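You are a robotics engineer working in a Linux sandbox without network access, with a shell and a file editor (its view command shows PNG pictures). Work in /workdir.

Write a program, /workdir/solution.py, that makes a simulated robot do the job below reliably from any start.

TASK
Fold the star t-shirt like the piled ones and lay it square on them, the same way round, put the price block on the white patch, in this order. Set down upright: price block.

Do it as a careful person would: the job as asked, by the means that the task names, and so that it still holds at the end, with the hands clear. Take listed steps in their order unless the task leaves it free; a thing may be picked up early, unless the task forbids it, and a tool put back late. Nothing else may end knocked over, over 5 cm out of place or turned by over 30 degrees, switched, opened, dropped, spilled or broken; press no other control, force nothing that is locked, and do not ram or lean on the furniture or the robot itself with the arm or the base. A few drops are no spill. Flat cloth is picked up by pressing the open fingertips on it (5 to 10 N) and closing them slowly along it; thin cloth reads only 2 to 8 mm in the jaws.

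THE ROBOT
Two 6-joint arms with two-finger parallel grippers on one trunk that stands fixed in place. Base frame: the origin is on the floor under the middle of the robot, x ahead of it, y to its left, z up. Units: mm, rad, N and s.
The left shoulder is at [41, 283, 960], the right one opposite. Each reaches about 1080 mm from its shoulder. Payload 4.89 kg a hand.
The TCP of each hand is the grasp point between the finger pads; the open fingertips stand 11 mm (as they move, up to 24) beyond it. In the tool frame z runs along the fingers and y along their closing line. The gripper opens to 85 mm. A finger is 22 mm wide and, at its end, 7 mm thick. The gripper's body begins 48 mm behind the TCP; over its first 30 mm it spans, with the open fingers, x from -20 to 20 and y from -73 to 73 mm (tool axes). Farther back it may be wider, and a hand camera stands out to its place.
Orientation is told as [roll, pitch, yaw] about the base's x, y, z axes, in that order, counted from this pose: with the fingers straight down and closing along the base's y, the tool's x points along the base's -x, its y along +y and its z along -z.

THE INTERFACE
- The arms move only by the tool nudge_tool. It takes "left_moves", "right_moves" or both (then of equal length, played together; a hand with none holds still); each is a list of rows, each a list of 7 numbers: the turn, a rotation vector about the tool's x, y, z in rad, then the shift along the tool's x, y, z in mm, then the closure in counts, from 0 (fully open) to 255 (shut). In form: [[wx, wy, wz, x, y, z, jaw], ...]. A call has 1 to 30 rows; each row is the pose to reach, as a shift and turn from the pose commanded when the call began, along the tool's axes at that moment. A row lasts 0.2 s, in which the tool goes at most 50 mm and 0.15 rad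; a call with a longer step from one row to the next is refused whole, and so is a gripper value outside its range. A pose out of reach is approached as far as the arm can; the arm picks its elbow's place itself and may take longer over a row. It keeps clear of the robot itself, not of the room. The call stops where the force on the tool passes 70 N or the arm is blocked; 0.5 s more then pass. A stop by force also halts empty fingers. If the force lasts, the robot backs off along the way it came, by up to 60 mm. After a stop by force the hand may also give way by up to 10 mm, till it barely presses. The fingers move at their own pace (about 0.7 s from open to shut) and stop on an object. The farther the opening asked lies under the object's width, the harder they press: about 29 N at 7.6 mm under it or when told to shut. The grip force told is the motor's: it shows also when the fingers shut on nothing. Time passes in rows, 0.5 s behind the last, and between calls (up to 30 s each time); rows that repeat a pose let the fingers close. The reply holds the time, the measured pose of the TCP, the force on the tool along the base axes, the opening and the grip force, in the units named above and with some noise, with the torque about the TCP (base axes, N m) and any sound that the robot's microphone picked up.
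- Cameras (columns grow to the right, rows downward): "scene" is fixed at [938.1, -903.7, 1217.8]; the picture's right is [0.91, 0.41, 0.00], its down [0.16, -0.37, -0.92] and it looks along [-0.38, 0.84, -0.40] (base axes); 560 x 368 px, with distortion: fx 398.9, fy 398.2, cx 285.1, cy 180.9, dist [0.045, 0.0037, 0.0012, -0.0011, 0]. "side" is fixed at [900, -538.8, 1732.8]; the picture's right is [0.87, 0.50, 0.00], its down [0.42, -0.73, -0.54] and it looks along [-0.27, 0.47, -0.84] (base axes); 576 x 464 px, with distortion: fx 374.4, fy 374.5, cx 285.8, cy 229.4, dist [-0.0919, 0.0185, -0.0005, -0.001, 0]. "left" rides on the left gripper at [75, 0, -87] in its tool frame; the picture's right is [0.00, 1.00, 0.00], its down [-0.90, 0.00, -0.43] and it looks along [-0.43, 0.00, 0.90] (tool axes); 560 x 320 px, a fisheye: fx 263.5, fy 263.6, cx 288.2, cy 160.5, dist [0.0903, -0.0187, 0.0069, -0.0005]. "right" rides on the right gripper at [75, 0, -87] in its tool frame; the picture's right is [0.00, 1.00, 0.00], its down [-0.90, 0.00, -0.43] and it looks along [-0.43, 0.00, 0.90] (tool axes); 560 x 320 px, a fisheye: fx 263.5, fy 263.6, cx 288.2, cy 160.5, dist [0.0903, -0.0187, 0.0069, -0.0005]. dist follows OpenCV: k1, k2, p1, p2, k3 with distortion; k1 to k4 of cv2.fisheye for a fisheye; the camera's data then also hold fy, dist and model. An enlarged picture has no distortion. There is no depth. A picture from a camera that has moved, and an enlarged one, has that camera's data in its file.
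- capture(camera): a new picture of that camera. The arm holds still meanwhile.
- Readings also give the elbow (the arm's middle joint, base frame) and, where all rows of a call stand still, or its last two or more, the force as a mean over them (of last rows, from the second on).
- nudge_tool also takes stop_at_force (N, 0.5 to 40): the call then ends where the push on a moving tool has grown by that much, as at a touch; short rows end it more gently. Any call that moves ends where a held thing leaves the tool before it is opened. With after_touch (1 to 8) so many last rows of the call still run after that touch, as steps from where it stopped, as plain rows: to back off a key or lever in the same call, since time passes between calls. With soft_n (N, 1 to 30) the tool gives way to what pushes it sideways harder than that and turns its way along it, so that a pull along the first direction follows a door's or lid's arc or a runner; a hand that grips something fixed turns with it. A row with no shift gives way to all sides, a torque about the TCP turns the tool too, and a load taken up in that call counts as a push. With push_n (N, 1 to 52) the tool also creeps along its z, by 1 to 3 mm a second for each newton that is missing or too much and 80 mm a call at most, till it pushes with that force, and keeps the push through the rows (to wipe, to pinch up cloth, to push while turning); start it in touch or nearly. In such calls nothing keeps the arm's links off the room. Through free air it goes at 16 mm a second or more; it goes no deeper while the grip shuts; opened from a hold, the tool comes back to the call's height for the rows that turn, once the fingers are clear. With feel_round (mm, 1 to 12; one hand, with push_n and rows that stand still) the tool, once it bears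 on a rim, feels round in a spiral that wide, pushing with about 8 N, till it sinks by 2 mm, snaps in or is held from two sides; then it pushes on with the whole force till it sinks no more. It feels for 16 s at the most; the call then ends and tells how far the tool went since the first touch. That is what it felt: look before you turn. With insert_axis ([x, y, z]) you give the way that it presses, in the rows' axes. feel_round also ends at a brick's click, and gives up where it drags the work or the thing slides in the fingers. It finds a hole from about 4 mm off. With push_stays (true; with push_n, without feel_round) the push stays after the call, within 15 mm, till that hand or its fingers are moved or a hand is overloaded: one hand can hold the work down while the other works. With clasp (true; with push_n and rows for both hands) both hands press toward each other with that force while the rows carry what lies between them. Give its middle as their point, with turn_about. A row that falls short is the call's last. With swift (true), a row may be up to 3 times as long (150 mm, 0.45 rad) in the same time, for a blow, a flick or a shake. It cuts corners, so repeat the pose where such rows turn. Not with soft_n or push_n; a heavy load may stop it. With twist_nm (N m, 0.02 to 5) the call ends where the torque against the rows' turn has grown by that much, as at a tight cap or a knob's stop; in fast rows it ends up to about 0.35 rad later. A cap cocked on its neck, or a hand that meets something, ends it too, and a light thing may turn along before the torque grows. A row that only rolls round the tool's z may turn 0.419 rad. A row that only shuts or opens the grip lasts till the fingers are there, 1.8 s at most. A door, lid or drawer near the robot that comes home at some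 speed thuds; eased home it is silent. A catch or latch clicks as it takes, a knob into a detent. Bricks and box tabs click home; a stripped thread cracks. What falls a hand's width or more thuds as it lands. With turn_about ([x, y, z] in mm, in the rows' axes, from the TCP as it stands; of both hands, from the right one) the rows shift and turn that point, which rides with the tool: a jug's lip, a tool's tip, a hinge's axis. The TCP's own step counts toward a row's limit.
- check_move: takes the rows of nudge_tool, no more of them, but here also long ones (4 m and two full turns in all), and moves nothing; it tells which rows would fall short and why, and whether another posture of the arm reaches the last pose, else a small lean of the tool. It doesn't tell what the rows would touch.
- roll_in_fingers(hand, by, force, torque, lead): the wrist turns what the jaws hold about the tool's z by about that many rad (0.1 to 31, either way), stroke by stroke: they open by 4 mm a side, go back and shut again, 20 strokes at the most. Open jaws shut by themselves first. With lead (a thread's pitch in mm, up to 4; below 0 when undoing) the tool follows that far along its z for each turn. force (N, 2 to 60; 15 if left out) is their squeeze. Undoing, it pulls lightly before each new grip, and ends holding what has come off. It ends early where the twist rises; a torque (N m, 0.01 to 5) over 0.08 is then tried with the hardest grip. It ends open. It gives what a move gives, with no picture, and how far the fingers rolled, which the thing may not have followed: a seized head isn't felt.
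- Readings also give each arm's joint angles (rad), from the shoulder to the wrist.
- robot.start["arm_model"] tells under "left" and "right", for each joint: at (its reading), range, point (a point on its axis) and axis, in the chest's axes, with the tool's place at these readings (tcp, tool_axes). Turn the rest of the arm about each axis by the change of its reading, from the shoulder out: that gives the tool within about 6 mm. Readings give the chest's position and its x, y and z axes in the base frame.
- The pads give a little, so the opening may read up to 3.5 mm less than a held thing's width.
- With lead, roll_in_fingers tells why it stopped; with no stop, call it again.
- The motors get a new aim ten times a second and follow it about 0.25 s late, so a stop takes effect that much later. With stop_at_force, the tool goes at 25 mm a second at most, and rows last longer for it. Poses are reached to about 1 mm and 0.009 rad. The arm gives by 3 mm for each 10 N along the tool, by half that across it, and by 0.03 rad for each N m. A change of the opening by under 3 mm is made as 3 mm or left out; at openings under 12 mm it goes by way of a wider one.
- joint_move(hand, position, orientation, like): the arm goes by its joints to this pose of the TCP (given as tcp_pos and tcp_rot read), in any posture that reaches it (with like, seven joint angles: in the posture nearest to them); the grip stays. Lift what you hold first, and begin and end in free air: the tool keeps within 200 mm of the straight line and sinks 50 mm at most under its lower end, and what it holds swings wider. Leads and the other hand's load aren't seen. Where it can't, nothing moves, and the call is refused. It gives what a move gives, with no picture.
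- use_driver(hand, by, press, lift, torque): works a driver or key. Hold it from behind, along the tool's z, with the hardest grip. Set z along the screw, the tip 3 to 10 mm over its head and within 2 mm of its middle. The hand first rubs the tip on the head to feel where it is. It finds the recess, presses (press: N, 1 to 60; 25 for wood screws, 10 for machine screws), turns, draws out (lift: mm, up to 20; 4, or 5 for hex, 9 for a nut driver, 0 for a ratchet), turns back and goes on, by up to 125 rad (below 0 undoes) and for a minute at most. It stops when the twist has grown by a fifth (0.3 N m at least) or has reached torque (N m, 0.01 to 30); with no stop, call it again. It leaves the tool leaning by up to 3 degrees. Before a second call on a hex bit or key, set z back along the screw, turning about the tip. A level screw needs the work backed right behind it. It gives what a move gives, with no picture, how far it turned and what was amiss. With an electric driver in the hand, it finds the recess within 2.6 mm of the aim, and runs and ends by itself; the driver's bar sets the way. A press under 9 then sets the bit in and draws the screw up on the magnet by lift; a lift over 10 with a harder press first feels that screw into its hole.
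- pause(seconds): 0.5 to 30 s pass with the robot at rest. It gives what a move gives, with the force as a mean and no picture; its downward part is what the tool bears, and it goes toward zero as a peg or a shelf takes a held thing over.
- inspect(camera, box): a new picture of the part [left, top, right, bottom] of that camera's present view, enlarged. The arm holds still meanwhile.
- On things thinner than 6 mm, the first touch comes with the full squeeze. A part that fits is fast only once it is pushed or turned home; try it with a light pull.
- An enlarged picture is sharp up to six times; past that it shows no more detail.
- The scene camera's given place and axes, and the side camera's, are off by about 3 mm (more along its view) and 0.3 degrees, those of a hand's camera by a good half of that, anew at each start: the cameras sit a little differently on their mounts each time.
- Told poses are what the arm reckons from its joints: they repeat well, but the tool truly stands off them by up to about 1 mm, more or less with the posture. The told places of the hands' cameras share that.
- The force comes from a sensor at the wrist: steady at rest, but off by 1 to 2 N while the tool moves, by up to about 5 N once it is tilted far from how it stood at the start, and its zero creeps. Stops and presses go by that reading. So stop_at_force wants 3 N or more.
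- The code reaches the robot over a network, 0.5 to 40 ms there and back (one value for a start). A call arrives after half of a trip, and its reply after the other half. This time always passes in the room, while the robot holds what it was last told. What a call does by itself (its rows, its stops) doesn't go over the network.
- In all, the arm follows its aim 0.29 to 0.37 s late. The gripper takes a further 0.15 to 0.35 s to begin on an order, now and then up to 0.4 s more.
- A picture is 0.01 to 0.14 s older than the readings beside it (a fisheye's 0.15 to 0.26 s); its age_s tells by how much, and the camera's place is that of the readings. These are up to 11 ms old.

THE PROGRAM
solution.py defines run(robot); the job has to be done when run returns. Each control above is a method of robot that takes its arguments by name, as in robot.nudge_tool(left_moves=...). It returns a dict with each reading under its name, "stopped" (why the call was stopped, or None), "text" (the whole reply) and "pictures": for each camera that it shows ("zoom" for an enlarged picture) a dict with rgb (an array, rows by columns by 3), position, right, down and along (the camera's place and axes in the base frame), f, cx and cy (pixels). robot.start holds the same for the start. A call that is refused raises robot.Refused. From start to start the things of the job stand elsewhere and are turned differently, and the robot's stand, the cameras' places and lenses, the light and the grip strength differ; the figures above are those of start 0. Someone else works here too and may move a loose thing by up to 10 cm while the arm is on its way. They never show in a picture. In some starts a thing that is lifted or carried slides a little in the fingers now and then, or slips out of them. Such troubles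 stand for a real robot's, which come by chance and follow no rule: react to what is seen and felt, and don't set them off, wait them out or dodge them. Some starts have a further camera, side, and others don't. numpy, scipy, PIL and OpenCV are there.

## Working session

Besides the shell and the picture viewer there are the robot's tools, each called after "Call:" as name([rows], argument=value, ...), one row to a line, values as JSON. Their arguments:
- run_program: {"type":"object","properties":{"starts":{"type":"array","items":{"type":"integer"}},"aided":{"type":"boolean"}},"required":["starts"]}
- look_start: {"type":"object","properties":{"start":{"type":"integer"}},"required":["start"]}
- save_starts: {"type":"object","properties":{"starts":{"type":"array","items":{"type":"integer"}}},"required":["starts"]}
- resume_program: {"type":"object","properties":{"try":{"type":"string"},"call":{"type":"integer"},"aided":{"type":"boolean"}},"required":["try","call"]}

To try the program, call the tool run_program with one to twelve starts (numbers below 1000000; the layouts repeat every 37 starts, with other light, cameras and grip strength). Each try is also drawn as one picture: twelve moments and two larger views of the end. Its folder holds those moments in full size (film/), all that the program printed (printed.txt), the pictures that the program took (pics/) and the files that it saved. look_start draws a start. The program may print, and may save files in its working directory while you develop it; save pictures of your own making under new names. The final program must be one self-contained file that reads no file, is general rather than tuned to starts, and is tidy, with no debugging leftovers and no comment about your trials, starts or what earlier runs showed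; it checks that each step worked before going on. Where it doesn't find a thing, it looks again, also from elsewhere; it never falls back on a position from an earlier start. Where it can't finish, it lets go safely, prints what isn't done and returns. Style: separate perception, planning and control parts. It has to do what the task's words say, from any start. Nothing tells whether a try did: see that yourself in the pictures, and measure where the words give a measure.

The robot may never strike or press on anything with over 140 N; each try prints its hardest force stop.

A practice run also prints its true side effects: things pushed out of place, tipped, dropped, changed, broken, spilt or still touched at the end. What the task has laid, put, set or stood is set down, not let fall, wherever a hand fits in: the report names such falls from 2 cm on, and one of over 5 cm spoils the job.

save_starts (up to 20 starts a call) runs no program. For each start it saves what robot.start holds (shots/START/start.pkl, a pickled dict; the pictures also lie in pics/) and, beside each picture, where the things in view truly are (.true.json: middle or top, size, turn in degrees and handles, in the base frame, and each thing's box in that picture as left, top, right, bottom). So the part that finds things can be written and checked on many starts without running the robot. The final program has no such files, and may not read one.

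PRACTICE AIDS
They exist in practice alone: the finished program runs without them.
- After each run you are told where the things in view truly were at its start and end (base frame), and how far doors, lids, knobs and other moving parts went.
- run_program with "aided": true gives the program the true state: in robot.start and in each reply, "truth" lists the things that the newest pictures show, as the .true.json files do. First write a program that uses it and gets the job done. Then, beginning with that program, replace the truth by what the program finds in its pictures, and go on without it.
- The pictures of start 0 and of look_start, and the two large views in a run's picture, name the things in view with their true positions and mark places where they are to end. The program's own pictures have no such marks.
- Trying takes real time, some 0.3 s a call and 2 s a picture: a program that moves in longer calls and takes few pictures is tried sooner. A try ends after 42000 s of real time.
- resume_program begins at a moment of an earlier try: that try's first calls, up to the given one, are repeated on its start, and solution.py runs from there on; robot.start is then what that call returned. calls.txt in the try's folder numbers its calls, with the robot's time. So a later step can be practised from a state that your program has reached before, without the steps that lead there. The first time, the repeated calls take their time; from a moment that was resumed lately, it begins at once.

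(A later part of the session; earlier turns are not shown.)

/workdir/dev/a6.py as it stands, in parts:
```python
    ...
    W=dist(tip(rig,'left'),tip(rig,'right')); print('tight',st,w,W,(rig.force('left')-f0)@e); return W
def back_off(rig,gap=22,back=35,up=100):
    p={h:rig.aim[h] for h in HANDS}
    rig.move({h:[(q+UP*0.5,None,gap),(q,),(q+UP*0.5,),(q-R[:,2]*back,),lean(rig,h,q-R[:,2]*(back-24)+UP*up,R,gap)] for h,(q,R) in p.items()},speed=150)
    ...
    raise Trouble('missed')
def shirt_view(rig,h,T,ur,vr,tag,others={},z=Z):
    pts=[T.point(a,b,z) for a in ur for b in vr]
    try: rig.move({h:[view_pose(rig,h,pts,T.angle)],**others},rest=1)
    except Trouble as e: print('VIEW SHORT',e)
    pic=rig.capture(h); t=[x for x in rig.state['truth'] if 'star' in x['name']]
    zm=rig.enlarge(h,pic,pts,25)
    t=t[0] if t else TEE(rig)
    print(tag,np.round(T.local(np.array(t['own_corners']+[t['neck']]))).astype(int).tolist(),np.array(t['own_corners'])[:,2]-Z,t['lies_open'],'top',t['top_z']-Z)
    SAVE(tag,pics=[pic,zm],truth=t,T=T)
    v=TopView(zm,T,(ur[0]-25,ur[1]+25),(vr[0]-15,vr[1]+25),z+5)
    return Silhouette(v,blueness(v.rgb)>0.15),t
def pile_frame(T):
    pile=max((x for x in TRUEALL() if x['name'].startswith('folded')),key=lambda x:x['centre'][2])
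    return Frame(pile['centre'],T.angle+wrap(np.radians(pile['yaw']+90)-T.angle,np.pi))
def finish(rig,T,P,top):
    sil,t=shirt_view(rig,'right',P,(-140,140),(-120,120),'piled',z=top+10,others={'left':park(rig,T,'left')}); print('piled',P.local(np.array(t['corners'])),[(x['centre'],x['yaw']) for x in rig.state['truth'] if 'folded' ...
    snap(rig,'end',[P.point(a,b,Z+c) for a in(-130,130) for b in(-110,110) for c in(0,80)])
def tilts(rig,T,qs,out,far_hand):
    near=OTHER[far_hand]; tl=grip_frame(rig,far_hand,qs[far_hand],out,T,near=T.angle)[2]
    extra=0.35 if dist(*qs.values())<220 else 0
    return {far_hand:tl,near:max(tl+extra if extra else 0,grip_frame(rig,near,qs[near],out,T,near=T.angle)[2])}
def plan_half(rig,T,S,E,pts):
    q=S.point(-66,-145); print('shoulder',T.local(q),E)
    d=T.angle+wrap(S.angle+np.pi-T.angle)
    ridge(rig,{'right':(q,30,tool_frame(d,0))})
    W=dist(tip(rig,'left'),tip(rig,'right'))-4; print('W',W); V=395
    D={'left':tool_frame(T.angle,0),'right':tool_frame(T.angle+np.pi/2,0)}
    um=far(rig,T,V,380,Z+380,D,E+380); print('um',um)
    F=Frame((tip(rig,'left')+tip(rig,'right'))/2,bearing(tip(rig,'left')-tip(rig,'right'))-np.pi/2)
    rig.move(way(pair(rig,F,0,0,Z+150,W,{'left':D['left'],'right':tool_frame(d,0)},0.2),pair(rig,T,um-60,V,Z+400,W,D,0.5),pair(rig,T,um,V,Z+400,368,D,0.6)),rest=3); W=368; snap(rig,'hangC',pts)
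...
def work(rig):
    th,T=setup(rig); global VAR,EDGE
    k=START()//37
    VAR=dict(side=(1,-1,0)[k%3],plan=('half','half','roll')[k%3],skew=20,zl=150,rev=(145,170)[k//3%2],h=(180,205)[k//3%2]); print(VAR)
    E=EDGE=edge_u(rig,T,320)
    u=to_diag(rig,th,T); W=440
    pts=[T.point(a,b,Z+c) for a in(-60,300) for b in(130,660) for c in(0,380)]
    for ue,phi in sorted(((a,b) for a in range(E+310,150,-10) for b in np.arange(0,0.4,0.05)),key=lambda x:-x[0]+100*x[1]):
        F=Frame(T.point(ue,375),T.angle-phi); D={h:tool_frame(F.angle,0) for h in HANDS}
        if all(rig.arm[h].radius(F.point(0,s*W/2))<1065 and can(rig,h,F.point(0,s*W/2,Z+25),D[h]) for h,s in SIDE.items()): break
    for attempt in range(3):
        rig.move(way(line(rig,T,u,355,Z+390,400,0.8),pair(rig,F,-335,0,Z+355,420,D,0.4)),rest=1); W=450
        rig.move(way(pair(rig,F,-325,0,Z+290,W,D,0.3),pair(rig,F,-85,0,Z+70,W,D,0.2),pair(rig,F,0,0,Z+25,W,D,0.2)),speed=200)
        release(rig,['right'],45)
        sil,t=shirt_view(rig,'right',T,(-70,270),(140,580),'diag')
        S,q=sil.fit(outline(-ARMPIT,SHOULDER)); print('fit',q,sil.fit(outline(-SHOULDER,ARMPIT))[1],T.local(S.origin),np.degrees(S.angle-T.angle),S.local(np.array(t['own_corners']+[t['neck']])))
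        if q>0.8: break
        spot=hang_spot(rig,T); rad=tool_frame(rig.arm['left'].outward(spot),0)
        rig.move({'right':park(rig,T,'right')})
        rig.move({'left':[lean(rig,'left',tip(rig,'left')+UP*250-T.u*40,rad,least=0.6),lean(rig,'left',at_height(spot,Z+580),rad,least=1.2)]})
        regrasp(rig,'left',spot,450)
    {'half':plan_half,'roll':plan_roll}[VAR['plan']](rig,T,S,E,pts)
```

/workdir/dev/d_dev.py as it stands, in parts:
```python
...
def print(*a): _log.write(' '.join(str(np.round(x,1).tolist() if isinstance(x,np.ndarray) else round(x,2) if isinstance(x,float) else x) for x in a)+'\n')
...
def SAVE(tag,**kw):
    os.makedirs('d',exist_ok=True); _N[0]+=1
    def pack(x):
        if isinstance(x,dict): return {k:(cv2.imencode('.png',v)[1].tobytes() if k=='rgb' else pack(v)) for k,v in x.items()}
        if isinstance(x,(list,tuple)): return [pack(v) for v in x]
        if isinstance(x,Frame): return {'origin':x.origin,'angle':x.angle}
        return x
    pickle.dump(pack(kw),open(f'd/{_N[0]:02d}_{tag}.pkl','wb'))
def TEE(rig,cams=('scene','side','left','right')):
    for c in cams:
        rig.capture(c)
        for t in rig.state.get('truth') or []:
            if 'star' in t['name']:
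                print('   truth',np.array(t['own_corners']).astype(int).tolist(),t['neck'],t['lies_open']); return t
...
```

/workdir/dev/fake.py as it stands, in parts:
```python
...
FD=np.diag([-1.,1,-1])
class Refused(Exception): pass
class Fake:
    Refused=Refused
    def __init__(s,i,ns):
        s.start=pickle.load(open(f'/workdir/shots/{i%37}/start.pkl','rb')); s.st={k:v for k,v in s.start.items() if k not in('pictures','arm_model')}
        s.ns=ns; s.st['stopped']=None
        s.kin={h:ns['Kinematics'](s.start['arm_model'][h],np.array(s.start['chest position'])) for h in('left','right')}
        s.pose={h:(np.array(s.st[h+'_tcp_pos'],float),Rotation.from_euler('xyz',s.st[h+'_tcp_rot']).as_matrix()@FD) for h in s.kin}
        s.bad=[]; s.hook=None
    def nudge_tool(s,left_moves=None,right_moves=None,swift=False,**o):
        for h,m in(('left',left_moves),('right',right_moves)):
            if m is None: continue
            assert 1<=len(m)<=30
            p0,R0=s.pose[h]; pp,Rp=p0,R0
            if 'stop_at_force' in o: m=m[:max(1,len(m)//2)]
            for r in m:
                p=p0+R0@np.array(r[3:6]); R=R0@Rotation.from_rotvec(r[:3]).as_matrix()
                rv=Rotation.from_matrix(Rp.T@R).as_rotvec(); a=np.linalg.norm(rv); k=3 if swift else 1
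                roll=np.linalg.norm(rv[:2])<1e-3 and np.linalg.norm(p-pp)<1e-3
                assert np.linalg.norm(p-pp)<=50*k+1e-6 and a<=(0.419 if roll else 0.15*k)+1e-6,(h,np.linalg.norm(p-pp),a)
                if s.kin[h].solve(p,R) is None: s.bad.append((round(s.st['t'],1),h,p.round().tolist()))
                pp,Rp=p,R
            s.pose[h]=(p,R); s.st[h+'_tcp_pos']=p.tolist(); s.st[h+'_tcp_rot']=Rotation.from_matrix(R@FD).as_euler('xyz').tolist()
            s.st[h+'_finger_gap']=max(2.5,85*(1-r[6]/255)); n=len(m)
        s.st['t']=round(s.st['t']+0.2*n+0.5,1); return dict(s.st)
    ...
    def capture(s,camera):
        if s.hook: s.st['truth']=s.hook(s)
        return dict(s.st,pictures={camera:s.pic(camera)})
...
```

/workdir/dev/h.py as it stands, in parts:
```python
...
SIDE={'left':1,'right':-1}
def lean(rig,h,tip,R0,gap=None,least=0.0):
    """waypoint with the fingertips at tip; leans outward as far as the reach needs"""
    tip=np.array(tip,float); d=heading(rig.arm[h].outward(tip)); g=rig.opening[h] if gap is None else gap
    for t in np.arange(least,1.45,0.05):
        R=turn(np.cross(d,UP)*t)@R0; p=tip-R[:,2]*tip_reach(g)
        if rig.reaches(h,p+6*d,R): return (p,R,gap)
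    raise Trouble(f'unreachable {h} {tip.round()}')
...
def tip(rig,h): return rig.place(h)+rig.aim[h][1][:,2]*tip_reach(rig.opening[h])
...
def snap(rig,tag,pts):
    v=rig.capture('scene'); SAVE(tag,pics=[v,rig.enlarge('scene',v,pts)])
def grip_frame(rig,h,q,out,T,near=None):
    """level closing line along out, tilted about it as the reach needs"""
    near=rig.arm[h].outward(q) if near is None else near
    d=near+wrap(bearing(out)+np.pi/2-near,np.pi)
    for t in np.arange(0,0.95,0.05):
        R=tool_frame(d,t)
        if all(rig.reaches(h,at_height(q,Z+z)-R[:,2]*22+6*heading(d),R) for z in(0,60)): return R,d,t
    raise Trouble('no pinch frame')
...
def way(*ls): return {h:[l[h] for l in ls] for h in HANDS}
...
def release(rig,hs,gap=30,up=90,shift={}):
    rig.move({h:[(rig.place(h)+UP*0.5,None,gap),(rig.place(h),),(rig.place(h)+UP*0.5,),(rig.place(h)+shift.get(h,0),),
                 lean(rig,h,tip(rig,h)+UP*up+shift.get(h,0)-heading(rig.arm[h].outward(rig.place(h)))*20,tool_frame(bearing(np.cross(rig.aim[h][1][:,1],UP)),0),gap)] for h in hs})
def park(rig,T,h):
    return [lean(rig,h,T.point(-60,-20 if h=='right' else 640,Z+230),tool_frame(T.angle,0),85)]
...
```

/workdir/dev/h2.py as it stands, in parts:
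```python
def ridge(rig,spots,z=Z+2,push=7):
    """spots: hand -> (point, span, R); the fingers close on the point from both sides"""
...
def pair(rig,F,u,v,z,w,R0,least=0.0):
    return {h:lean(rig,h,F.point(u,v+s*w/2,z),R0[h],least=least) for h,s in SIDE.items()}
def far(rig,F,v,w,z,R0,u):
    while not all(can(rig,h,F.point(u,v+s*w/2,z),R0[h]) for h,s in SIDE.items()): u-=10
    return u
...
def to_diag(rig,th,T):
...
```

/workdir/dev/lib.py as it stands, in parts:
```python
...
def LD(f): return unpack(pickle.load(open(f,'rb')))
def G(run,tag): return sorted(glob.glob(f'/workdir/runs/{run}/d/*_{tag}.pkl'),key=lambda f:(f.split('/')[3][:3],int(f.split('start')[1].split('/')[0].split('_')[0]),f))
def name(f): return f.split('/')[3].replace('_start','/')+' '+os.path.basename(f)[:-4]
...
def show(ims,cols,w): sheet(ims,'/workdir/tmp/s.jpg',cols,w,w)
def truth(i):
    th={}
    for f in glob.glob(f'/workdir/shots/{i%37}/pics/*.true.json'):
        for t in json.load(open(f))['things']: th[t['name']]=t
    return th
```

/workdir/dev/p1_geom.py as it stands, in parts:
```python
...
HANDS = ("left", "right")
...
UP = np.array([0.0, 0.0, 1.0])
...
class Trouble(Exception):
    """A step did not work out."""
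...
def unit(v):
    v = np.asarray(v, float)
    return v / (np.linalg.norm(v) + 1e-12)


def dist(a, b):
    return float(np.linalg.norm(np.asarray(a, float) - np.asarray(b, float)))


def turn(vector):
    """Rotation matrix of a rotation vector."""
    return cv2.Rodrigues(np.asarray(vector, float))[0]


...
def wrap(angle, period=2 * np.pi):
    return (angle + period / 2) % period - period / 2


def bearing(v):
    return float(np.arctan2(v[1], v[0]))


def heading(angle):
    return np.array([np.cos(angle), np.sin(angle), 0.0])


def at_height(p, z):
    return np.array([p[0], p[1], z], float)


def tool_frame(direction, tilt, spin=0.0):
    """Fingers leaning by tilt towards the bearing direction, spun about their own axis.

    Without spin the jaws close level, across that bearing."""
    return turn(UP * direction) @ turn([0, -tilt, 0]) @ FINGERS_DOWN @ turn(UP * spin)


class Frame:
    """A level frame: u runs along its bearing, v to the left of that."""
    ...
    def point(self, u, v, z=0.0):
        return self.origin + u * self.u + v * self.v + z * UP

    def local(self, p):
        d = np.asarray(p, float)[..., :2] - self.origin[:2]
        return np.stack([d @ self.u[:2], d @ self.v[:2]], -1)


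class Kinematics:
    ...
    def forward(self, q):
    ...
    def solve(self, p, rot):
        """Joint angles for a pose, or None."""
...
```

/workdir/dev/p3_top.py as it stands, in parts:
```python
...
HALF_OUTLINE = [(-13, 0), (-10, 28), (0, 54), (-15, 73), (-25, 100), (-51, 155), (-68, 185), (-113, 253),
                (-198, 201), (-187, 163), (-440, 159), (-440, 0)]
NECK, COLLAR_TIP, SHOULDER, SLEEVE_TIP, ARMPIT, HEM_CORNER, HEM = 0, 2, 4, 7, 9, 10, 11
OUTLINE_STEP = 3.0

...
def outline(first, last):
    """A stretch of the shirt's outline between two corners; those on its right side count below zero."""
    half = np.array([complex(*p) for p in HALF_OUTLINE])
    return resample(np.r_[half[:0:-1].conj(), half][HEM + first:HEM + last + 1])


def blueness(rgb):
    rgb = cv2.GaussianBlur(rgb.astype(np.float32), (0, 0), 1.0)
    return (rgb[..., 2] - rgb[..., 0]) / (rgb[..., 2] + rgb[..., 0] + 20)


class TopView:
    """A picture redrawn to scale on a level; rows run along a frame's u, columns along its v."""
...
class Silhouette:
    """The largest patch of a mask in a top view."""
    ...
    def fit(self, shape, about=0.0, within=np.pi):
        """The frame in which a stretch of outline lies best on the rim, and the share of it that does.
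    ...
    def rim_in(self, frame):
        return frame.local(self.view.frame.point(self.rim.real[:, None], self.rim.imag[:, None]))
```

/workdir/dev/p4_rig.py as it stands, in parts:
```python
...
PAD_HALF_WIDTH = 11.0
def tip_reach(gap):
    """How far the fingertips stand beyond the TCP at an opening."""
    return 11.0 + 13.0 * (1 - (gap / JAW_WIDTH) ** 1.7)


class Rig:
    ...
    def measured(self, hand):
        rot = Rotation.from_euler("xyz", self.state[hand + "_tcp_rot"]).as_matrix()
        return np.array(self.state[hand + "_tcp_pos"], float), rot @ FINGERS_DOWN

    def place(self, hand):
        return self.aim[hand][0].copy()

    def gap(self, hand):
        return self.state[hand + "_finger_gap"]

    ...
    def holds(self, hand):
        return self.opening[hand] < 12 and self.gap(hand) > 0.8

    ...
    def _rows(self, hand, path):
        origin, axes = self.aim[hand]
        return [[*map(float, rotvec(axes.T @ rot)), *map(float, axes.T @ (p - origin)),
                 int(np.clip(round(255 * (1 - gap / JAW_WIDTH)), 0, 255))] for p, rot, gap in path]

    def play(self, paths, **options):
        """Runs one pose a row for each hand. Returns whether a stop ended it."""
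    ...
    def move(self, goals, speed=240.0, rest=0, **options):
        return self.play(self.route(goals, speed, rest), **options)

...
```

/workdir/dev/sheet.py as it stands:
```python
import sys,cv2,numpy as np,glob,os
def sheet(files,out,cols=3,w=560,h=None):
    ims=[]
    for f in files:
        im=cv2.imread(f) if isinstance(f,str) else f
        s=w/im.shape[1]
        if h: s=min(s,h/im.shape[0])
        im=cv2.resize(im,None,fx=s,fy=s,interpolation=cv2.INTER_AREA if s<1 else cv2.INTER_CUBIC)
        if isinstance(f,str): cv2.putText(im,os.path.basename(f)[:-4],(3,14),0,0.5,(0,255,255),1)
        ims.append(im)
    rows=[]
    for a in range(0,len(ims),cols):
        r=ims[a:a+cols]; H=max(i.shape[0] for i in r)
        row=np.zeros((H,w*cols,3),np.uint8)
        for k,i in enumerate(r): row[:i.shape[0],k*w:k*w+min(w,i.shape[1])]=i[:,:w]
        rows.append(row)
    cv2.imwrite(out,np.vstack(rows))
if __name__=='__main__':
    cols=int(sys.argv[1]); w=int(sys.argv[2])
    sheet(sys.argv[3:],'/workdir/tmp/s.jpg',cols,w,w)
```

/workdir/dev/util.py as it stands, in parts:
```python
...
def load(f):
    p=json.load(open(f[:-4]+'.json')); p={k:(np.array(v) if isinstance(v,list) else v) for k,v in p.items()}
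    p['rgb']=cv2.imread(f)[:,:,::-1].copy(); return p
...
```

```bash
cd /workdir/dev; cat > /workdir/tmp/lay.py <<'E'
import sys; sys.path.insert(0,'/workdir/dev')
from lib import *
E=json.load(open('edges.json')); print(E)
for i in range(37):
    th=truth(i); st=pickle.load(open(f'/workdir/shots/{i}/start.pkl','rb'))
    g=lambda n,k:(np.round(th[n][k]).astype(int).tolist() if n in th else None)
    print(i,g('white patch','top'),g('white patch','yaw'),'pile',g('folded blue t-shirt','centre'),g('folded blue t-shirt','yaw'),'tub',g('white tub','centre'),g('white tub','yaw'),'scene',np.round(st['pictures']['scene']['position']).astype(int).tolist(),'side' in st['pictures'])
E
python3 /workdir/tmp/lay.py
```

```text
{'2': -56, '9': -64, '17': -65, '4': -51, '11': -60, '23': -58, '5': -53, '13': -66, '25': -53, '7': -59, '16': -55, '26': -58}
0 [652, -204, 748] -90 pile [835, -205, 758] -91 tub None None scene [938, -904, 1218] True
1 [748, -326, 748] -89 pile None None tub None None scene [1029, 834, 1166] True
2 [654, -197, 748] -92 pile [836, -207, 758] -94 tub [850, 414, 780] -70 scene [980, -836, 1318] True
3 [656, -275, 748] -88 pile [840, -267, 758] -89 tub None None scene [182, -849, 1172] True
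4 [699, -272, 748] -89 pile [882, -267, 758] -90 tub [846, 309, 780] -62 scene [1041, 864, 1143] True
5 [705, -199, 748] -92 pile [887, -207, 758] -93 tub [816, 368, 780] -104 scene [320, 932, 1118] True
6 [600, -208, 748] -92 pile [782, -217, 758] -94 tub None None scene [756, 1327, 1181] True
7 [654, -140, 748] -89 pile [837, -136, 758] -90 tub [737, 415, 780] -88 scene [170, -730, 1280] True
8 [596, 317, 748] -44 pile [724, 447, 758] -46 tub [241, 859, 780] -58 scene [105, 1318, 1297] True
9 [558, -324, 748] -92 pile [740, -332, 758] -93 tub [667, 295, 780] -102 scene [327, 881, 1093] True
10 [609, -213, 748] -89 pile [792, -209, 758] -90 tub None None scene [62, 822, 1144] True
11 [562, -170, 748] -90 pile [744, -170, 758] -91 tub [778, 415, 780] -92 scene [-130, 1091, 1457] True
12 [660, 117, 748] -91 pile None None tub None None scene [1110, 1090, 1328] True
13 [712, -170, 748] -90 pile [894, -171, 758] -91 tub [825, 486, 780] -73 scene [863, 1026, 1108] True
14 [760, -289, 748] -87 pile None None tub None None scene [242, 826, 1087] True
15 [699, -240, 748] -91 pile None None tub None None scene [1170, 803, 1124] True
16 [606, -222, 748] -85 pile [790, -205, 758] -87 tub [775, 348, 780] -68 scene [926, -828, 1306] True
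17 [605, -115, 748] -94 pile [787, -130, 758] -95 tub [823, 504, 780] -84 scene [20, 903, 1085] True
18 [761, -102, 748] -90 pile None None tub None None scene [1147, -731, 1259] True
19 [709, -140, 748] -90 pile [891, -139, 758] -91 tub None None scene [196, 860, 1254] True
20 [706, -277, 748] -86 pile None None tub None None scene [948, -928, 1276] True
21 [706, -330, 748] -89 pile [888, -327, 758] -90 tub None None scene [249, 799, 1125] True
22 [708, -260, 748] -90 pile [880, -264, 779] -88 tub None None scene [1162, 835, 1098] True
23 [558, -173, 748] -91 pile [740, -177, 758] -92 tub [752, 436, 780] -91 scene [641, 1026, 1139] True
24 [712, -270, 748] -90 pile [894, -271, 758] -91 tub None None scene [184, -781, 1306] True
25 [654, -236, 748] -93 pile [836, -247, 758] -94 tub [780, 303, 780] -99 scene [1083, -823, 1310] True
26 [709, -247, 748] -89 pile [891, -245, 758] -91 tub [854, 344, 780] -68 scene [106, 769, 1110] True
27 [605, -251, 748] -87 pile [789, -239, 758] -88 tub [728, 347, 780] -79 scene [882, 841, 1291] True
28 [507, 36, 748] -86 pile [691, 52, 758] -87 tub [714, 727, 780] -109 scene [962, -588, 1336] True
29 [753, -237, 748] -90 pile [935, -239, 758] -92 tub None None scene [1200, 808, 1300] True
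30 [612, -320, 748] -90 pile [794, -320, 758] -91 tub [765, 281, 780] -110 scene [973, 761, 1270] True
31 [607, -273, 748] -93 pile [789, -286, 758] -95 tub [740, 346, 780] -95 scene [-6, 739, 1190] True
32 [592, 257, 748] -45 pile [722, 385, 758] -47 tub [239, 818, 780] -70 scene [173, 1308, 1314] True
33 [603, -181, 748] -91 pile [785, -187, 758] -93 tub [806, 448, 780] -100 scene [953, -767, 1274] True
34 [762, -220, 748] -90 pile None None tub None None scene [1049, 931, 1141] True
35 [654, -140, 748] -91 pile [826, -146, 779] -89 tub None None scene [870, 1048, 1159] True
36 [754, -241, 748] -90 pile None None tub [858, 456, 780] -100 scene [182, 814, 1202] True
```

```bash
cd /workdir/runs; for s in 2157 2384 2044; do echo == $s; sed -n '/^diag /,/^half [-0-9]/p' 014_start$s/log.txt | grep -v truth\ \\[ | cut -c1-200 | grep -E "n=(3|9|2|4) |tilt|fit|mid|half"; done; cd /workdir/dev; cat > /workdir/tmp/star.py <<'E'
import sys; sys.path.insert(0,'/workdir/dev')
from lib import *
exec(open('/workdir/dev/p3_top.py').read())
ims=[]
for tag in('C','half'):
  for f in G('014_*',tag):
    d=LD(f); T=d['T']; t=d['truth']
    v=TopView(d['pics'][1],T,(-90,370),(110,640),745+3*(tag=='half')); b=blueness(v.rgb); sil=Silhouette(v,b>0.15)
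    m=sil.mask&(b<0.15)&(sil.depth>10); lab,n=ndimage.label(m)
    if not n: print(name(f),'no star'); continue
    m=lab==np.bincount(lab.ravel())[1:].argmax()+1; z=(v.u+1j*v.v)[m]; c=z.mean(); ang=np.angle(((z-c)**5).sum())/5
    p=T.point(c.real,c.imag)
    if tag=='C':
        S,q=sil.fit(outline(-COLLAR_TIP,HEM),T.angle-np.pi/2,0.5); print(name(f),'area',len(z)*2.25,'star',S.local(p).round(),'ang',np.degrees(wrap(ang-S.angle+T.angle,2*np.pi/5)).round(1),'q',round(q,2),'neck',S.local(np.array(t['neck'])).round())
    else: print(name(f),'area',len(z)*2.25,'neck-star',(T.local(np.array(t['neck']))-[c.real,c.imag]).round(),'ang',np.degrees(wrap(ang,2*np.pi/5)).round(1),'hem',(T.local(np.array(t['own_corners'][:2]))-[c.real,c.imag]).round().tolist(),'fold',round(sil.rim.real[abs(sil.rim.imag-c.imag)<5].min()-c.real))
E
python3 /workdir/tmp/star.py
```

```text
== 2157
fit 1.0 0.75 [60.4, 232.9] -137.98 [[-137.7, -84.7], [-377.7, -153.8], [-107.2, -249.5], [-110.5, 235.4], [-13.9, -1.0]]
   t=53.4 r=988 n=3 r:[575, 214, 766] F[-1.4, -0.3, 4.1] gap 30.3/0.2 
   t=56.4 r=1058 n=9 r:[575, 215, 766] F[-0.2, 0.4, 6.3] gap 2.4/27.8 
fit 0.67 [66.4, 162.9] -90.86 [[-426.5, 157.2], [-433.1, -142.0], [-117.1, -67.2], [-123.9, 246.7], [-11.3, 10.4]]
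mid edges -144.42 155.3
tilt {'left': np.float64(0.0), 'right': 0}
   t=74.2 r=1271 n=3 l:[769, 213, 766] F[-0.5, 0.1, 2.7] gap 32.0/0.1 r:[518, 218, 766] F[-2.0, -1.0, 7.4] gap 32.6/0.7 
   t=81.8 r=1471 n=9 l:[769, 213, 766] F[-1.3, 0.8, 7.0] gap 4.4/5.5 r:[518, 217, 766] F[-1.1, 0.1, 7.5] gap 3.7/4.1 
   t=93.2 r=1681 n=9 l:[516, 304, 913] F[0.4, 0.3, 0.6] gap 22.4/0.0 r:[519, 31, 912] F[0.3, 0.6, -0.2] gap 22.4/0.0 
half [[142, 491], [126, 200], [111, 180], [69, 499], [182, 331]] [1.0, 7.0, 2.0, 8.0] 0.49 top 35.0
== 2384
fit 1.0 0.77 [69.9, 231.0] -138.36 [[-150.2, -84.6], [-370.8, -164.1], [-107.3, -248.5], [-115.4, 227.0], [-14.9, -1.6]]
   t=52.5 r=925 n=3 r:[629, 162, 766] F[-0.3, -0.8, 5.1] gap 29.5/0.5 
   t=56.0 r=1018 n=9 r:[629, 162, 766] F[-0.3, 1.2, 7.7] gap 2.0/43.0 
fit 0.59 [84.5, 157.1] -86.51 [[-434.1, 158.2], [-392.4, -78.8], [-105.8, -61.2], [-108.7, 253.6], [-24.3, 11.0]]
mid edges -146.2 162.67
tilt {'left': np.float64(0.0), 'right': 0}
   t=72.6 r=1229 n=9 l:[822, 166, 834] F[0.3, 0.8, 0.3] gap 32.0/0.1 r:[567, 150, 831] F[0.2, -0.2, -0.2] gap 32.4/0.1 
   t=73.9 r=1239 n=3 l:[822, 165, 766] F[0.1, 0.6, 3.7] gap 32.0/0.0 r:[568, 150, 766] F[-1.7, -1.2, 10.9] gap 32.8/1.6 
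   t=82.0 r=1444 n=9 l:[822, 165, 767] F[0.4, -0.4, 6.7] gap 4.3/8.8 r:[568, 150, 767] F[-0.4, -0.4, 7.2] gap 4.3/5.0 
   t=93.3 r=1658 n=9 l:[564, 260, 913] F[0.6, 0.6, -0.2] gap 21.6/0.0 r:[568, -16, 912] F[0.4, 0.1, -0.5] gap 22.0/0.1 
half [[161, 492], [129, 213], [113, 173], [65, 520], [173, 333]] [2.0, 2.0, 4.0, 1.0] 0.48 top 36.0
== 2044
fit 1.0 0.77 [60.7, 242.9] -140.07 [[-142.7, -82.8], [-361.0, -166.1], [-110.1, -241.8], [-114.3, 237.8], [-14.6, 1.7]]
   t=51.4 r=978 n=3 r:[577, 72, 765] F[-0.1, -0.3, 4.2] gap 29.6/0.2 
   t=55.0 r=1060 n=9 r:[578, 72, 766] F[0.5, -0.3, 7.0] gap 1.9/38.7 
fit 0.52 [58.3, 178.4] -91.87 [[-432.7, 148.7], [-388.4, -134.0], [-114.4, -68.0], [-111.5, 242.2], [-25.5, -2.1]]
mid edges -131.8 163.35
tilt {'left': np.float64(0.0), 'right': 0}
   t=74.7 r=1296 n=3 l:[769, 71, 765] F[0.3, 0.3, 2.9] gap 32.6/0.3 r:[510, 79, 766] F[-1.9, -1.0, 11.3] gap 31.8/0.6 
   t=82.9 r=1525 n=9 l:[770, 72, 766] F[-1.8, 1.4, 7.6] gap 4.8/6.7 r:[511, 79, 767] F[1.6, -1.3, 7.2] gap 4.8/6.7 
   t=95.1 r=1772 n=9 l:[508, 163, 912] F[0.0, 0.4, -0.3] gap 21.8/0.1 r:[509, -119, 912] F[-0.2, -0.5, -0.5] gap 22.6/0.1 
half [[151, 503], [156, 202], [83, 226], [82, 512], [160, 319]] [1.0, 10.0, 19.0, 9.0] 0.49 top 34.0
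014/2000 05_C area 4371.75 star [-165.    0.] ang -2.0 q 0.61 neck [-28.   0.]
014/2044 05_C area 4270.5 star [-171.    4.] ang -2.3 q 0.54 neck [-26.  -3.]
014/2089 04_C area 4637.25 star [-160.    4.] ang 1.9 q 0.8 neck [-18.   7.]
014/2113 05_C area 4122.0 star [-161.   -1.] ang 0.0 q 0.71 neck [-13.   6.]
014/2157 05_C area 4097.25 star [-160.    2.] ang 1.6 q 0.68 neck [-11.  10.]
014/2206 04_C area 4349.25 star [-162.    5.] ang 2.4 q 0.66 neck [-23.  11.]
014/2225 05_C area 4362.75 star [-163.    2.] ang -0.3 q 0.76 neck [-19.   8.]
014/2270 05_C area 4200.75 star [-163.    3.] ang -0.6 q 0.58 neck [-17.   3.]
014/2319 04_C area 4171.5 star [-156.    4.] ang 1.1 q 0.67 neck [-17.   6.]
014/2384 05_C area 4329.0 star [-162.    2.] ang 0.5 q 0.58 neck [-24.  11.]
014/2431 04_C area 4430.25 star [-162.    5.] ang 0.8 q 0.69 neck [-25.   8.]
014/2000 07_half area 4551.75 neck-star [143.  -3.] ang -2.6 hem [[141.0, 163.0], [135.0, -134.0]] fold -61
014/2044 07_half area 4383.0 neck-star [149. -17.] ang -6.1 hem [[140.0, 167.0], [145.0, -134.0]] fold -56
014/2113 07_half area 4209.75 neck-star [149.  10.] ang -2.1 hem [[124.0, 162.0], [112.0, -115.0]] fold -63
014/2157 07_half area 4095.0 neck-star [157.  -1.] ang -0.6 hem [[117.0, 159.0], [101.0, -132.0]] fold -70
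014/2225 07_half area 4380.75 neck-star [160.   9.] ang -1.1 hem [[131.0, 163.0], [151.0, -126.0]] fold -61
014/2270 07_half area 4466.25 neck-star [147.  -7.] ang -3.3 hem [[120.0, 167.0], [149.0, -121.0]] fold -64
014/2384 07_half area 4365.0 neck-star [151.   4.] ang -1.4 hem [[139.0, 163.0], [107.0, -116.0]] fold -60
```

```bash
cd /workdir/dev; cat > clear.py <<'E'
def arm_spheres(t,R,pts,ax):
    z=R[:,2]; w=t-242*z; off=pts[1]-pts[0]
    def seg(a,b,n): return [a+(b-a)*s for s in np.linspace(0,1,n)]
    groups=[[t-10*z,t+R@[0,30,-40],t+R@[0,-30,-40]],seg(t-60*z,t-142*z,3),seg(t-170*z,w-10*z,3),[t+R@[75,0,-87]],seg(w,pts[4],3)[1:],[pts[4]+unit(pts[4]-w)*40],
            seg(pts[4],pts[3],3)[1:],seg(pts[3],pts[2],8)[1:],seg(pts[1],pts[2]+off,8)]
    return np.array([p for g in groups for p in g]),np.array([i for i,g in enumerate(groups) for p in g])
E
cat > /workdir/tmp/cap3.py <<'E'
import sys; sys.path.insert(0,'/workdir/dev')
from lib import *
from scipy.special import logsumexp
import collections
exec(open('/workdir/dev/clear.py').read())
rows=pickle.load(open('/workdir/tmp/cap.pkl','rb')); gi=arm_spheres(*rows[0][1]['left'])[1]
D=np.array([np.linalg.norm(arm_spheres(*c['left'])[0][:,None]-arm_spheres(*c['right'])[0][None],axis=2) for _,c in rows]); y=np.array([r[0] for r in rows])
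def M(r): r=r[gi]; return (D-r[:,None]-r[None]).reshape(len(D),-1)
r0=np.array([15,40,45,25,50,45,50,50,60.]); r=r0
for k,s in((8,10),(3,5),(1.5,3)):
    r=optimize.minimize(lambda r:np.log1p(np.logaddexp(0,np.where(y,1,-1)*(-k*logsumexp(-M(r)/k,axis=1))/s)).sum()+2e-3*((r-r0)**2).sum(),r,method='L-BFGS-B').x
    g=M(r).min(1); print(r.round()); print('hit',np.percentile(g[y],[0,10,50,90,98,100]).round(),'free',np.percentile(g[~y],[0,1,2,5,10,50]).round())
print(collections.Counter(tuple(int(gi[x]) for x in np.unravel_index(m.argmin(),D[0].shape)) for m in M(r)[y]))
for i in np.flatnonzero(y&(g>25)): print(i,g[i].round(),rows[i][1]['left'][0].round(),rows[i][1]['right'][0].round())
E
python3 /workdir/tmp/cap3.py; grep -h "" /workdir/runs/015_start2/log.txt | head -2
```

```text
[ 4. 13. 18.  0. 50. 44. 34. 43. 83.]
hit [-17.  -9.   5.  23.  35.  38.] free [-78. -28.   5.  13.  19.  86.]
[13. 20. 18.  2. 56. 48. 28. 43. 88.]
hit [-26. -16.  -5.  14.  26.  32.] free [-84. -36.  -1.   5.  10.  73.]
[16. 21. 19.  3. 57. 49. 25. 44. 88.]
hit [-27. -18.  -7.  12.  24.  31.] free [-84. -37.  -3.   4.   8.  71.]
Counter({(1, 4): 19, (3, 5): 18, (2, 5): 15, (1, 5): 13, (8, 4): 11, (2, 4): 10, (0, 4): 7, (3, 4): 7, (4, 4): 4, (0, 3): 3, (4, 0): 2, (3, 2): 1, (4, 1): 1, (4, 2): 1})
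236 31.0 [ 717. -129. 1044.] [ 828. -168. 1058.]
372 26.0 [955. 391. 811.] [655. 274. 903.]
431 26.0 [933. 489. 800.] [645. 238. 887.]
   t=3.0 r=10 n=11 l:[880, 420, 800] F[-0.5, 1.1, -0.2] gap 0.0/34.8 r:[650, 200, 900] F[1.3, 0.0, 0.2] gap 0.0/34.4 
every row is in reach
```

```bash
cd /workdir/dev; cat >> p3_top.py <<'E'

    def star(self, about):
        """The shirt's frame as told by the star on its chest, near the bearing about; None if it doesn't show."""
        labels, count = ndimage.label((blueness(self.view.rgb) < BLUE) & (self.depth > 8))
        if not count:
            return None
        cells = (self.view.u + 1j * self.view.v)[labels == np.bincount(labels.ravel())[1:].argmax() + 1]
        if len(cells) * self.view.step**2 < 0.7 * STAR_AREA:
            return None
        middle, frame = cells.mean(), self.view.frame
        angle = about + wrap(frame.angle + np.angle(np.sum((cells - middle)**5)) / 5 - about, 0.4 * np.pi)
        return Frame(frame.point(middle.real, middle.imag) + STAR_DEPTH * heading(angle), angle)
E
sed -i 's/^OUTLINE_STEP = 3.0/OUTLINE_STEP = 3.0\nSTAR_DEPTH, STAR_AREA = 161.0, 4300.0\nBLUE = 0.15/' p3_top.py
python3 - <<'E'
src=open('/workdir/dev/a6.py').read()
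def part(name):
    i=src.index('def '+name+'('); j=src.find('\ndef ',i); return src[i:j+1 if j>0 else None]
new=''.join(part(n) for n in('back_off','regrasp','shirt_view','pile_frame','finish','tilts'))+'''
def duo(rig,steps,spreads=(0,0.3,0.55,0.8)):
    """waypoints for steps of {hand:(tip,R0)}, the wrists leaning apart as far as the arms need"""
    for sp in spreads:
        try: w={h:[lean(rig,h,s[h][0],turn([-sp*(1 if h=='left' else -0.6),0,0])@s[h][1]) for s in steps] for h in HANDS}
        except Trouble as e: print('duo',sp,e); continue
        txt=rig.robot.check_move(**{h+'_moves':rig._rows(h,[(p,R,rig.opening[h]) for p,R,_ in w[h]]) for h in HANDS})['text']
        print('duo',sp,txt[:150],[round(float(np.arccos(-w[h][-1][1][2,2])),2) for h in HANDS])
        if 'short' not in txt: return w
    raise Trouble('no clear way')
def edge_pinch(rig,spots,z,drop,push=7):
    """spots: hand -> (anchor, out, span, R); the inner finger stays at the anchor, the outer one runs lower by drop"""
    def pose(s,gap,lift=0):
        q,out,g,R=s; rho=drop/(max(gap,14)+7)
        R=turn(np.cross(UP,out)*rho)@R; y=R[:,1]*np.sign(R[:,1]@out)
        return at_height(q,z+lift)+y*gap/2-R[:,2]*tip_reach(gap)+UP*PAD_HALF_WIDTH*abs(R[2,0])*0.8,R,gap
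    rig.move({h:[pose(s,s[2],70)] for h,s in spots.items()})
    rig.move({h:[pose(s,s[2],14),pose(s,s[2],0)] for h,s in spots.items()})
    fr=[1,1,1,0.85,0.7,0.55,0.42,0.3,0,0,0,0]
    rig.play({h:[(rig.place(h)+pose(s,s[2]*f)[0]-pose(s,s[2])[0],*pose(s,s[2]*f)[1:]) for f in fr] for h,s in spots.items()},push_n=push)
def plan_half(rig,T,S,E,pts):
    q=S.point(-66,-145); print('shoulder',T.local(q),E)
    d=T.angle+wrap(S.angle+np.pi-T.angle)
    ridge(rig,{'right':(q,30,tool_frame(d,0))})
    W=dist(tip(rig,'left'),tip(rig,'right'))-4; print('W',W); V=395
    D={'left':tool_frame(T.angle,0),'right':tool_frame(T.angle+np.pi/2,0)}
    um=far(rig,T,V,380,Z+380,D,E+380); print('um',um)
    F=Frame((tip(rig,'left')+tip(rig,'right'))/2,bearing(tip(rig,'left')-tip(rig,'right'))-np.pi/2)
    rig.move(way(pair(rig,F,0,0,Z+150,W,{'left':D['left'],'right':tool_frame(d,0)},0.2),pair(rig,T,um-60,V,Z+400,W,D,0.5),pair(rig,T,um,V,Z+400,368,D,0.6)),rest=3); W=368
    rig.move(way(pair(rig,T,um,V,Z+370,W,D,0.6),pair(rig,T,E+100,V,Z+70,W,D,0.4),pair(rig,T,E+20,V,Z+22,W,D,0.2)),speed=200)
    release(rig,HANDS,45)
    sil,t=shirt_view(rig,'left',T,(-60,340),(130,610),'C',others={'right':park(rig,T,'right')})
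    S=sil.star(T.angle-np.pi/2)
    print('star',T.local(S.origin),np.degrees(S.angle-T.angle),S.local(np.array(t['own_corners']+[t['neck']])))
    r=sil.rim_in(S); hem=r[(abs(r[:,1])<95)&(r[:,0]<-300),0].mean(); mid=(hem+8)/2
    b=r[abs(r[:,0]-mid)<10,1]; lo,hi=max(b.min(),-160),min(b.max(),162); print('hem',hem,'mid edges',lo,hi)
    lo+=16
    while T.local(S.point(mid,lo))[0]<E+16: lo+=3
    qs={'left':S.point(mid,hi-18),'right':S.point(mid,lo)}; d=S.angle+np.pi/2; off=(hi-18+lo)/2
    tilt=tilts(rig,T,qs,S.u,'left'); g=32; print('tilt',tilt)
    ridge(rig,{h:(qs[h],g,tool_frame(d,tilt[h])) for h in HANDS},z=Z+3)
    W=dist(*qs.values())+6; m=(qs['left']+qs['right'])/2
    def held(F,a,z,s=1): return {h:(F.point(a,k*W/2,Z+z),tool_frame(F.angle+np.pi/2,tilt[h]*(1-s))) for h,k in SIDE.items()}
    F=Frame(m,S.angle); G=Frame(T.point(E+178+off,440),T.angle-np.pi/2)
    rig.move(way({h:lean(rig,h,*x) for h,x in held(F,0,60,0).items()}),speed=200)
    w=duo(rig,[held(F,60,250,0.5),held(G,260,255),held(G,245,215),held(G,85,60),held(G,0,20)])
    rig.move({h:x[:2] for h,x in w.items()},speed=200,rest=4); TEE(rig,('scene',)); snap(rig,'hangH',pts)
    rig.move({h:x[2:] for h,x in w.items()},speed=170)
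    back_off(rig); B=-85
    for attempt in range(3):
        sil,t=shirt_view(rig,'left',T,(-60,330),(150,520),'half',others={'right':park(rig,T,'right')},z=Z+3)
        S=sil.star(T.angle-np.pi/2); r=sil.rim_in(S)
        e=r[(r[:,0]<-185)&(abs(r[:,1])<110)]; sl,ic=np.polyfit(e[:,1],e[:,0],1); fold=ic+sl*B
        end=r[(r[:,0]>-100)&(abs(r[:,1]-B)<11),0].max(); inner=min(-19,2*fold-hem-8)
        print('half',np.degrees(S.angle-T.angle),'fold',ic,sl,'end',end,'inner',inner,'truth',S.local(np.array(t['own_corners']+[t['neck']])))
        A={'left':fold+27,'right':inner-26}; span={'left':36,'right':min(62,end+9-A['right'])}; out={'left':-S.u,'right':S.u}
        qs={h:S.point(A[h],B) for h in HANDS}; drop=VAR['drops'][attempt]
        R={h:grip_frame(rig,h,qs[h]+out[h]*20,S.u,T,near=T.angle)[0] for h in HANDS}; print('drop',drop,span)
        edge_pinch(rig,{h:(qs[h],out[h],span[h],R[h]) for h in HANDS},Z+5,drop)
        at={h:rig.aim[h] for h in HANDS}
        try: rig.move({'right':[(at['right'][0]+UP*25-S.u*8,),(at['right'][0]+UP*70-S.u*42,)],'left':[(at['left'][0]+UP*15,),(at['left'][0]+UP*30,)]},speed=120,rest=2)
        except Trouble as e: print(e)
        pic=rig.capture('right'); v=TopView(pic,S,(inner-18,inner-6),(B-10,B+10),Z+2); share=np.mean(blueness(v.rgb)>BLUE)
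        print('PINCH',drop,'share',share,'gaps',rig.gap('left'),rig.gap('right')); SAVE('peel',pics=[pic],S=S,inner=inner)
        if share<0.3 and all(rig.holds(h) for h in HANDS): break
        rig.move({h:[(at[h][0]+UP*20,),(at[h][0]+UP*4,)] for h in HANDS},speed=120); back_off(rig,40)
    P=pile_frame(T); top=788; W=dist(*qs.values())+VAR['pull']; un=ic/2+(A['left']-ic)-2
    def at(F,u,v,z): return {h:(F.point(u+W*(h=='right'),v,z),tool_frame(F.angle+np.pi/2,0)) for h in HANDS}
    H=top+355; F0=Frame(qs['left'],S.angle); rows=[at(F0,0,0,Z+90),at(F0,0,70,Z+220),at(F0,0,110,H-30)]
    rig.move(duo(rig,rows),speed=200); rows=[]; m0=F0.point(W/2,110); m1=P.point(un+W/2,-65)
    for s in np.arange(1,7)/6: rows.append(at(Frame(m0+s*(m1-m0),S.angle+s*wrap(P.angle-S.angle)),-W/2,0,H))
    h=VAR['rev']
    w=duo(rig,rows+[at(P,un,-65,top+325),at(P,un,104,top+h),at(P,un,76,top+h-7),at(P,un,-50,top+40),at(P,un,-74,top+24)],(0.3,0.55,0.8,1.0))
    rig.move({k:x[:6] for k,x in w.items()},speed=200,rest=6); TEE(rig,('scene',))
    pts=[P.point(a,b,Z+c) for a in(-130,130) for b in(-130,130) for c in(0,430)]; snap(rig,'over',pts)
    pts=[P.point(a,b,Z+c) for a in(-130,130) for b in(-130,130) for c in(0,260)]
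    rig.move({k:x[6:8] for k,x in w.items()},speed=150,rest=1); snap(rig,'rev',pts)
    rig.move({k:x[8:] for k,x in w.items()},speed=150); snap(rig,'laid',pts)
    back_off(rig,30)
    finish(rig,T,P,top)
'''+part('work')
new=new.replace("VAR=dict(side=(1,-1,0)[k%3],plan=('half','half','roll')[k%3],skew=20,zl=150,rev=(145,170)[k//3%2],h=(180,205)[k//3%2])","VAR=dict(drops=((3.5,2,5),(5,3.5,2),(2,3.5,5))[k%3],rev=160,pull=(8,16)[k//3%2])")
new=new.replace("{'half':plan_half,'roll':plan_roll}[VAR['plan']]","plan_half")
new=new.replace("    u=to_diag(","""    if k%4==0:
        p=T.point(E+50,170,Z+25); rig.move({'right':[(p+UP*150,tool_frame(T.angle,0),34),(p+UP*20,),(p,)]}); rig.move({'right':[(p,)]},rest=5,push_n=7); print('TABLE',rig.measured('right')[0][2]-tip_reach(34)); rig.move({'right':[(p+UP*200,)]})
    u=to_diag(""")
open('/workdir/dev/a7.py','w').write(new)
E
cat > fake_sil.py <<'E'

_sv=shirt_view; _Sil=Silhouette
def shirt_view(rig,h,T,ur,vr,tag,others={},z=Z):
    global Silhouette
    def make(v,mask):
        half=np.array([complex(*p) for p in HALF_OUTLINE]); o=np.r_[half[:0:-1].conj(),half]; st=None
        if tag=='diag':
            o=o[:19]; o[0]=o[1]; a=np.exp(-1j*np.radians(141)); o=(o-(-426-150j))*a+complex(*T.local(tip(rig,'left')))
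        elif tag=='C': st=complex(EDGE+165,150); o=o*-1j+st
        elif tag=='half': st=complex(EDGE+178,225); o=(np.maximum(o.real,-218)+1j*o.imag)*-1j+st
        else: o=np.array([-114-95j,114-95j,114+95j,-114+95j])
        m=np.zeros(v.u.shape,np.uint8); cv2.fillPoly(m,[np.c_[(o.imag-v.v[0,0])/v.step,(o.real-v.u[0,0])/v.step].astype(np.int32)],1)
        s=_Sil(v,m>0); s.star=lambda about:Frame(T.point(st.real,st.imag),about); return s
    Silhouette=make
    return _sv(rig,h,T,ur,vr,tag,others,z)
E
python3 - <<'E'
s=open('/workdir/dev/fake.py').read()
s=s.replace("class Refused(Exception): pass","""class Refused(Exception): pass
exec(open('/workdir/dev/p1_geom.py').read()); exec(open('/workdir/dev/clear.py').read())
RAD=np.array([16,21,19,3,57,49,25,44,88.])
def clearance(kin,pose):
    S=[]
    for h in kin:
        q=kin[h].solve(*pose[h])
        if q is None: return 999
        S.append(arm_spheres(*kin[h].forward(q)))
    r=RAD[S[0][1]]; return (np.linalg.norm(S[0][0][:,None]-S[1][0][None],axis=2)-r[:,None]-r[None]).min()""")
s=s.replace("    def nudge_tool(s,left_moves=None,right_moves=None,swift=False,**o):\n","""    def low(s,moves):
        n=max(len(m) for m in moves.values() if m); out=[]
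        for k in range(n):
            out.append(clearance(s.kin,{h:(p+R@np.array(moves[h][k][3:6]),R@Rotation.from_rotvec(moves[h][k][:3]).as_matrix()) if moves[h] else (p,R) for h,(p,R) in s.pose.items()}))
        return min(out)
    def check_move(s,left_moves=None,right_moves=None):
        c=s.low({'left':left_moves,'right':right_moves}); return {'text':'every row is in reach' if c>10 else f'short {c:.0f}'}
    def nudge_tool(s,left_moves=None,right_moves=None,swift=False,**o):
        c=s.low({'left':left_moves,'right':right_moves})
        if c<15: s.bad.append((round(s.st['t'],1),'near',round(c)))
""")
open('/workdir/dev/fake.py','w').write(s)
E
./build.sh p1_geom.py p2_cam.py p3_top.py p4_rig.py d_dev.py h.py h2.py a7.py; python3 -c "print([l+37*(66+i) for i,l in enumerate([2,9,17,4,11,23,5,13,25,7,16,26])])"; time python3 fake.py 2444 2488 2533 2557 2601 2650 2669 2714 2763 2782 2828 2875
```

```text
built
[2444, 2488, 2533, 2557, 2601, 2650, 2669, 2714, 2763, 2782, 2828, 2875]
2444 t 102.6 bad 1 [(71.4, 'near', 0)] 
2488 t 103.2 bad 0 [] 
2533 t 109.1 bad 1 [(77.5, 'near', 7)] 
2557 t 102.8 bad 0 [] 
2601 t 103.4 bad 0 [] 
2650 t 103.4 bad 0 [] 
2669 t 108.5 bad 0 [] 
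2714 t 103.2 bad 0 [] 
2763 t 103.2 bad 0 [] 
2782 t 103.0 bad 1 [(71.8, 'near', -13)] 
2828 t 109.1 bad 0 [] 
2875 t 102.8 bad 0 [] 
real	0m27.938s
user	0m29.502s
sys	0m0.244s
```

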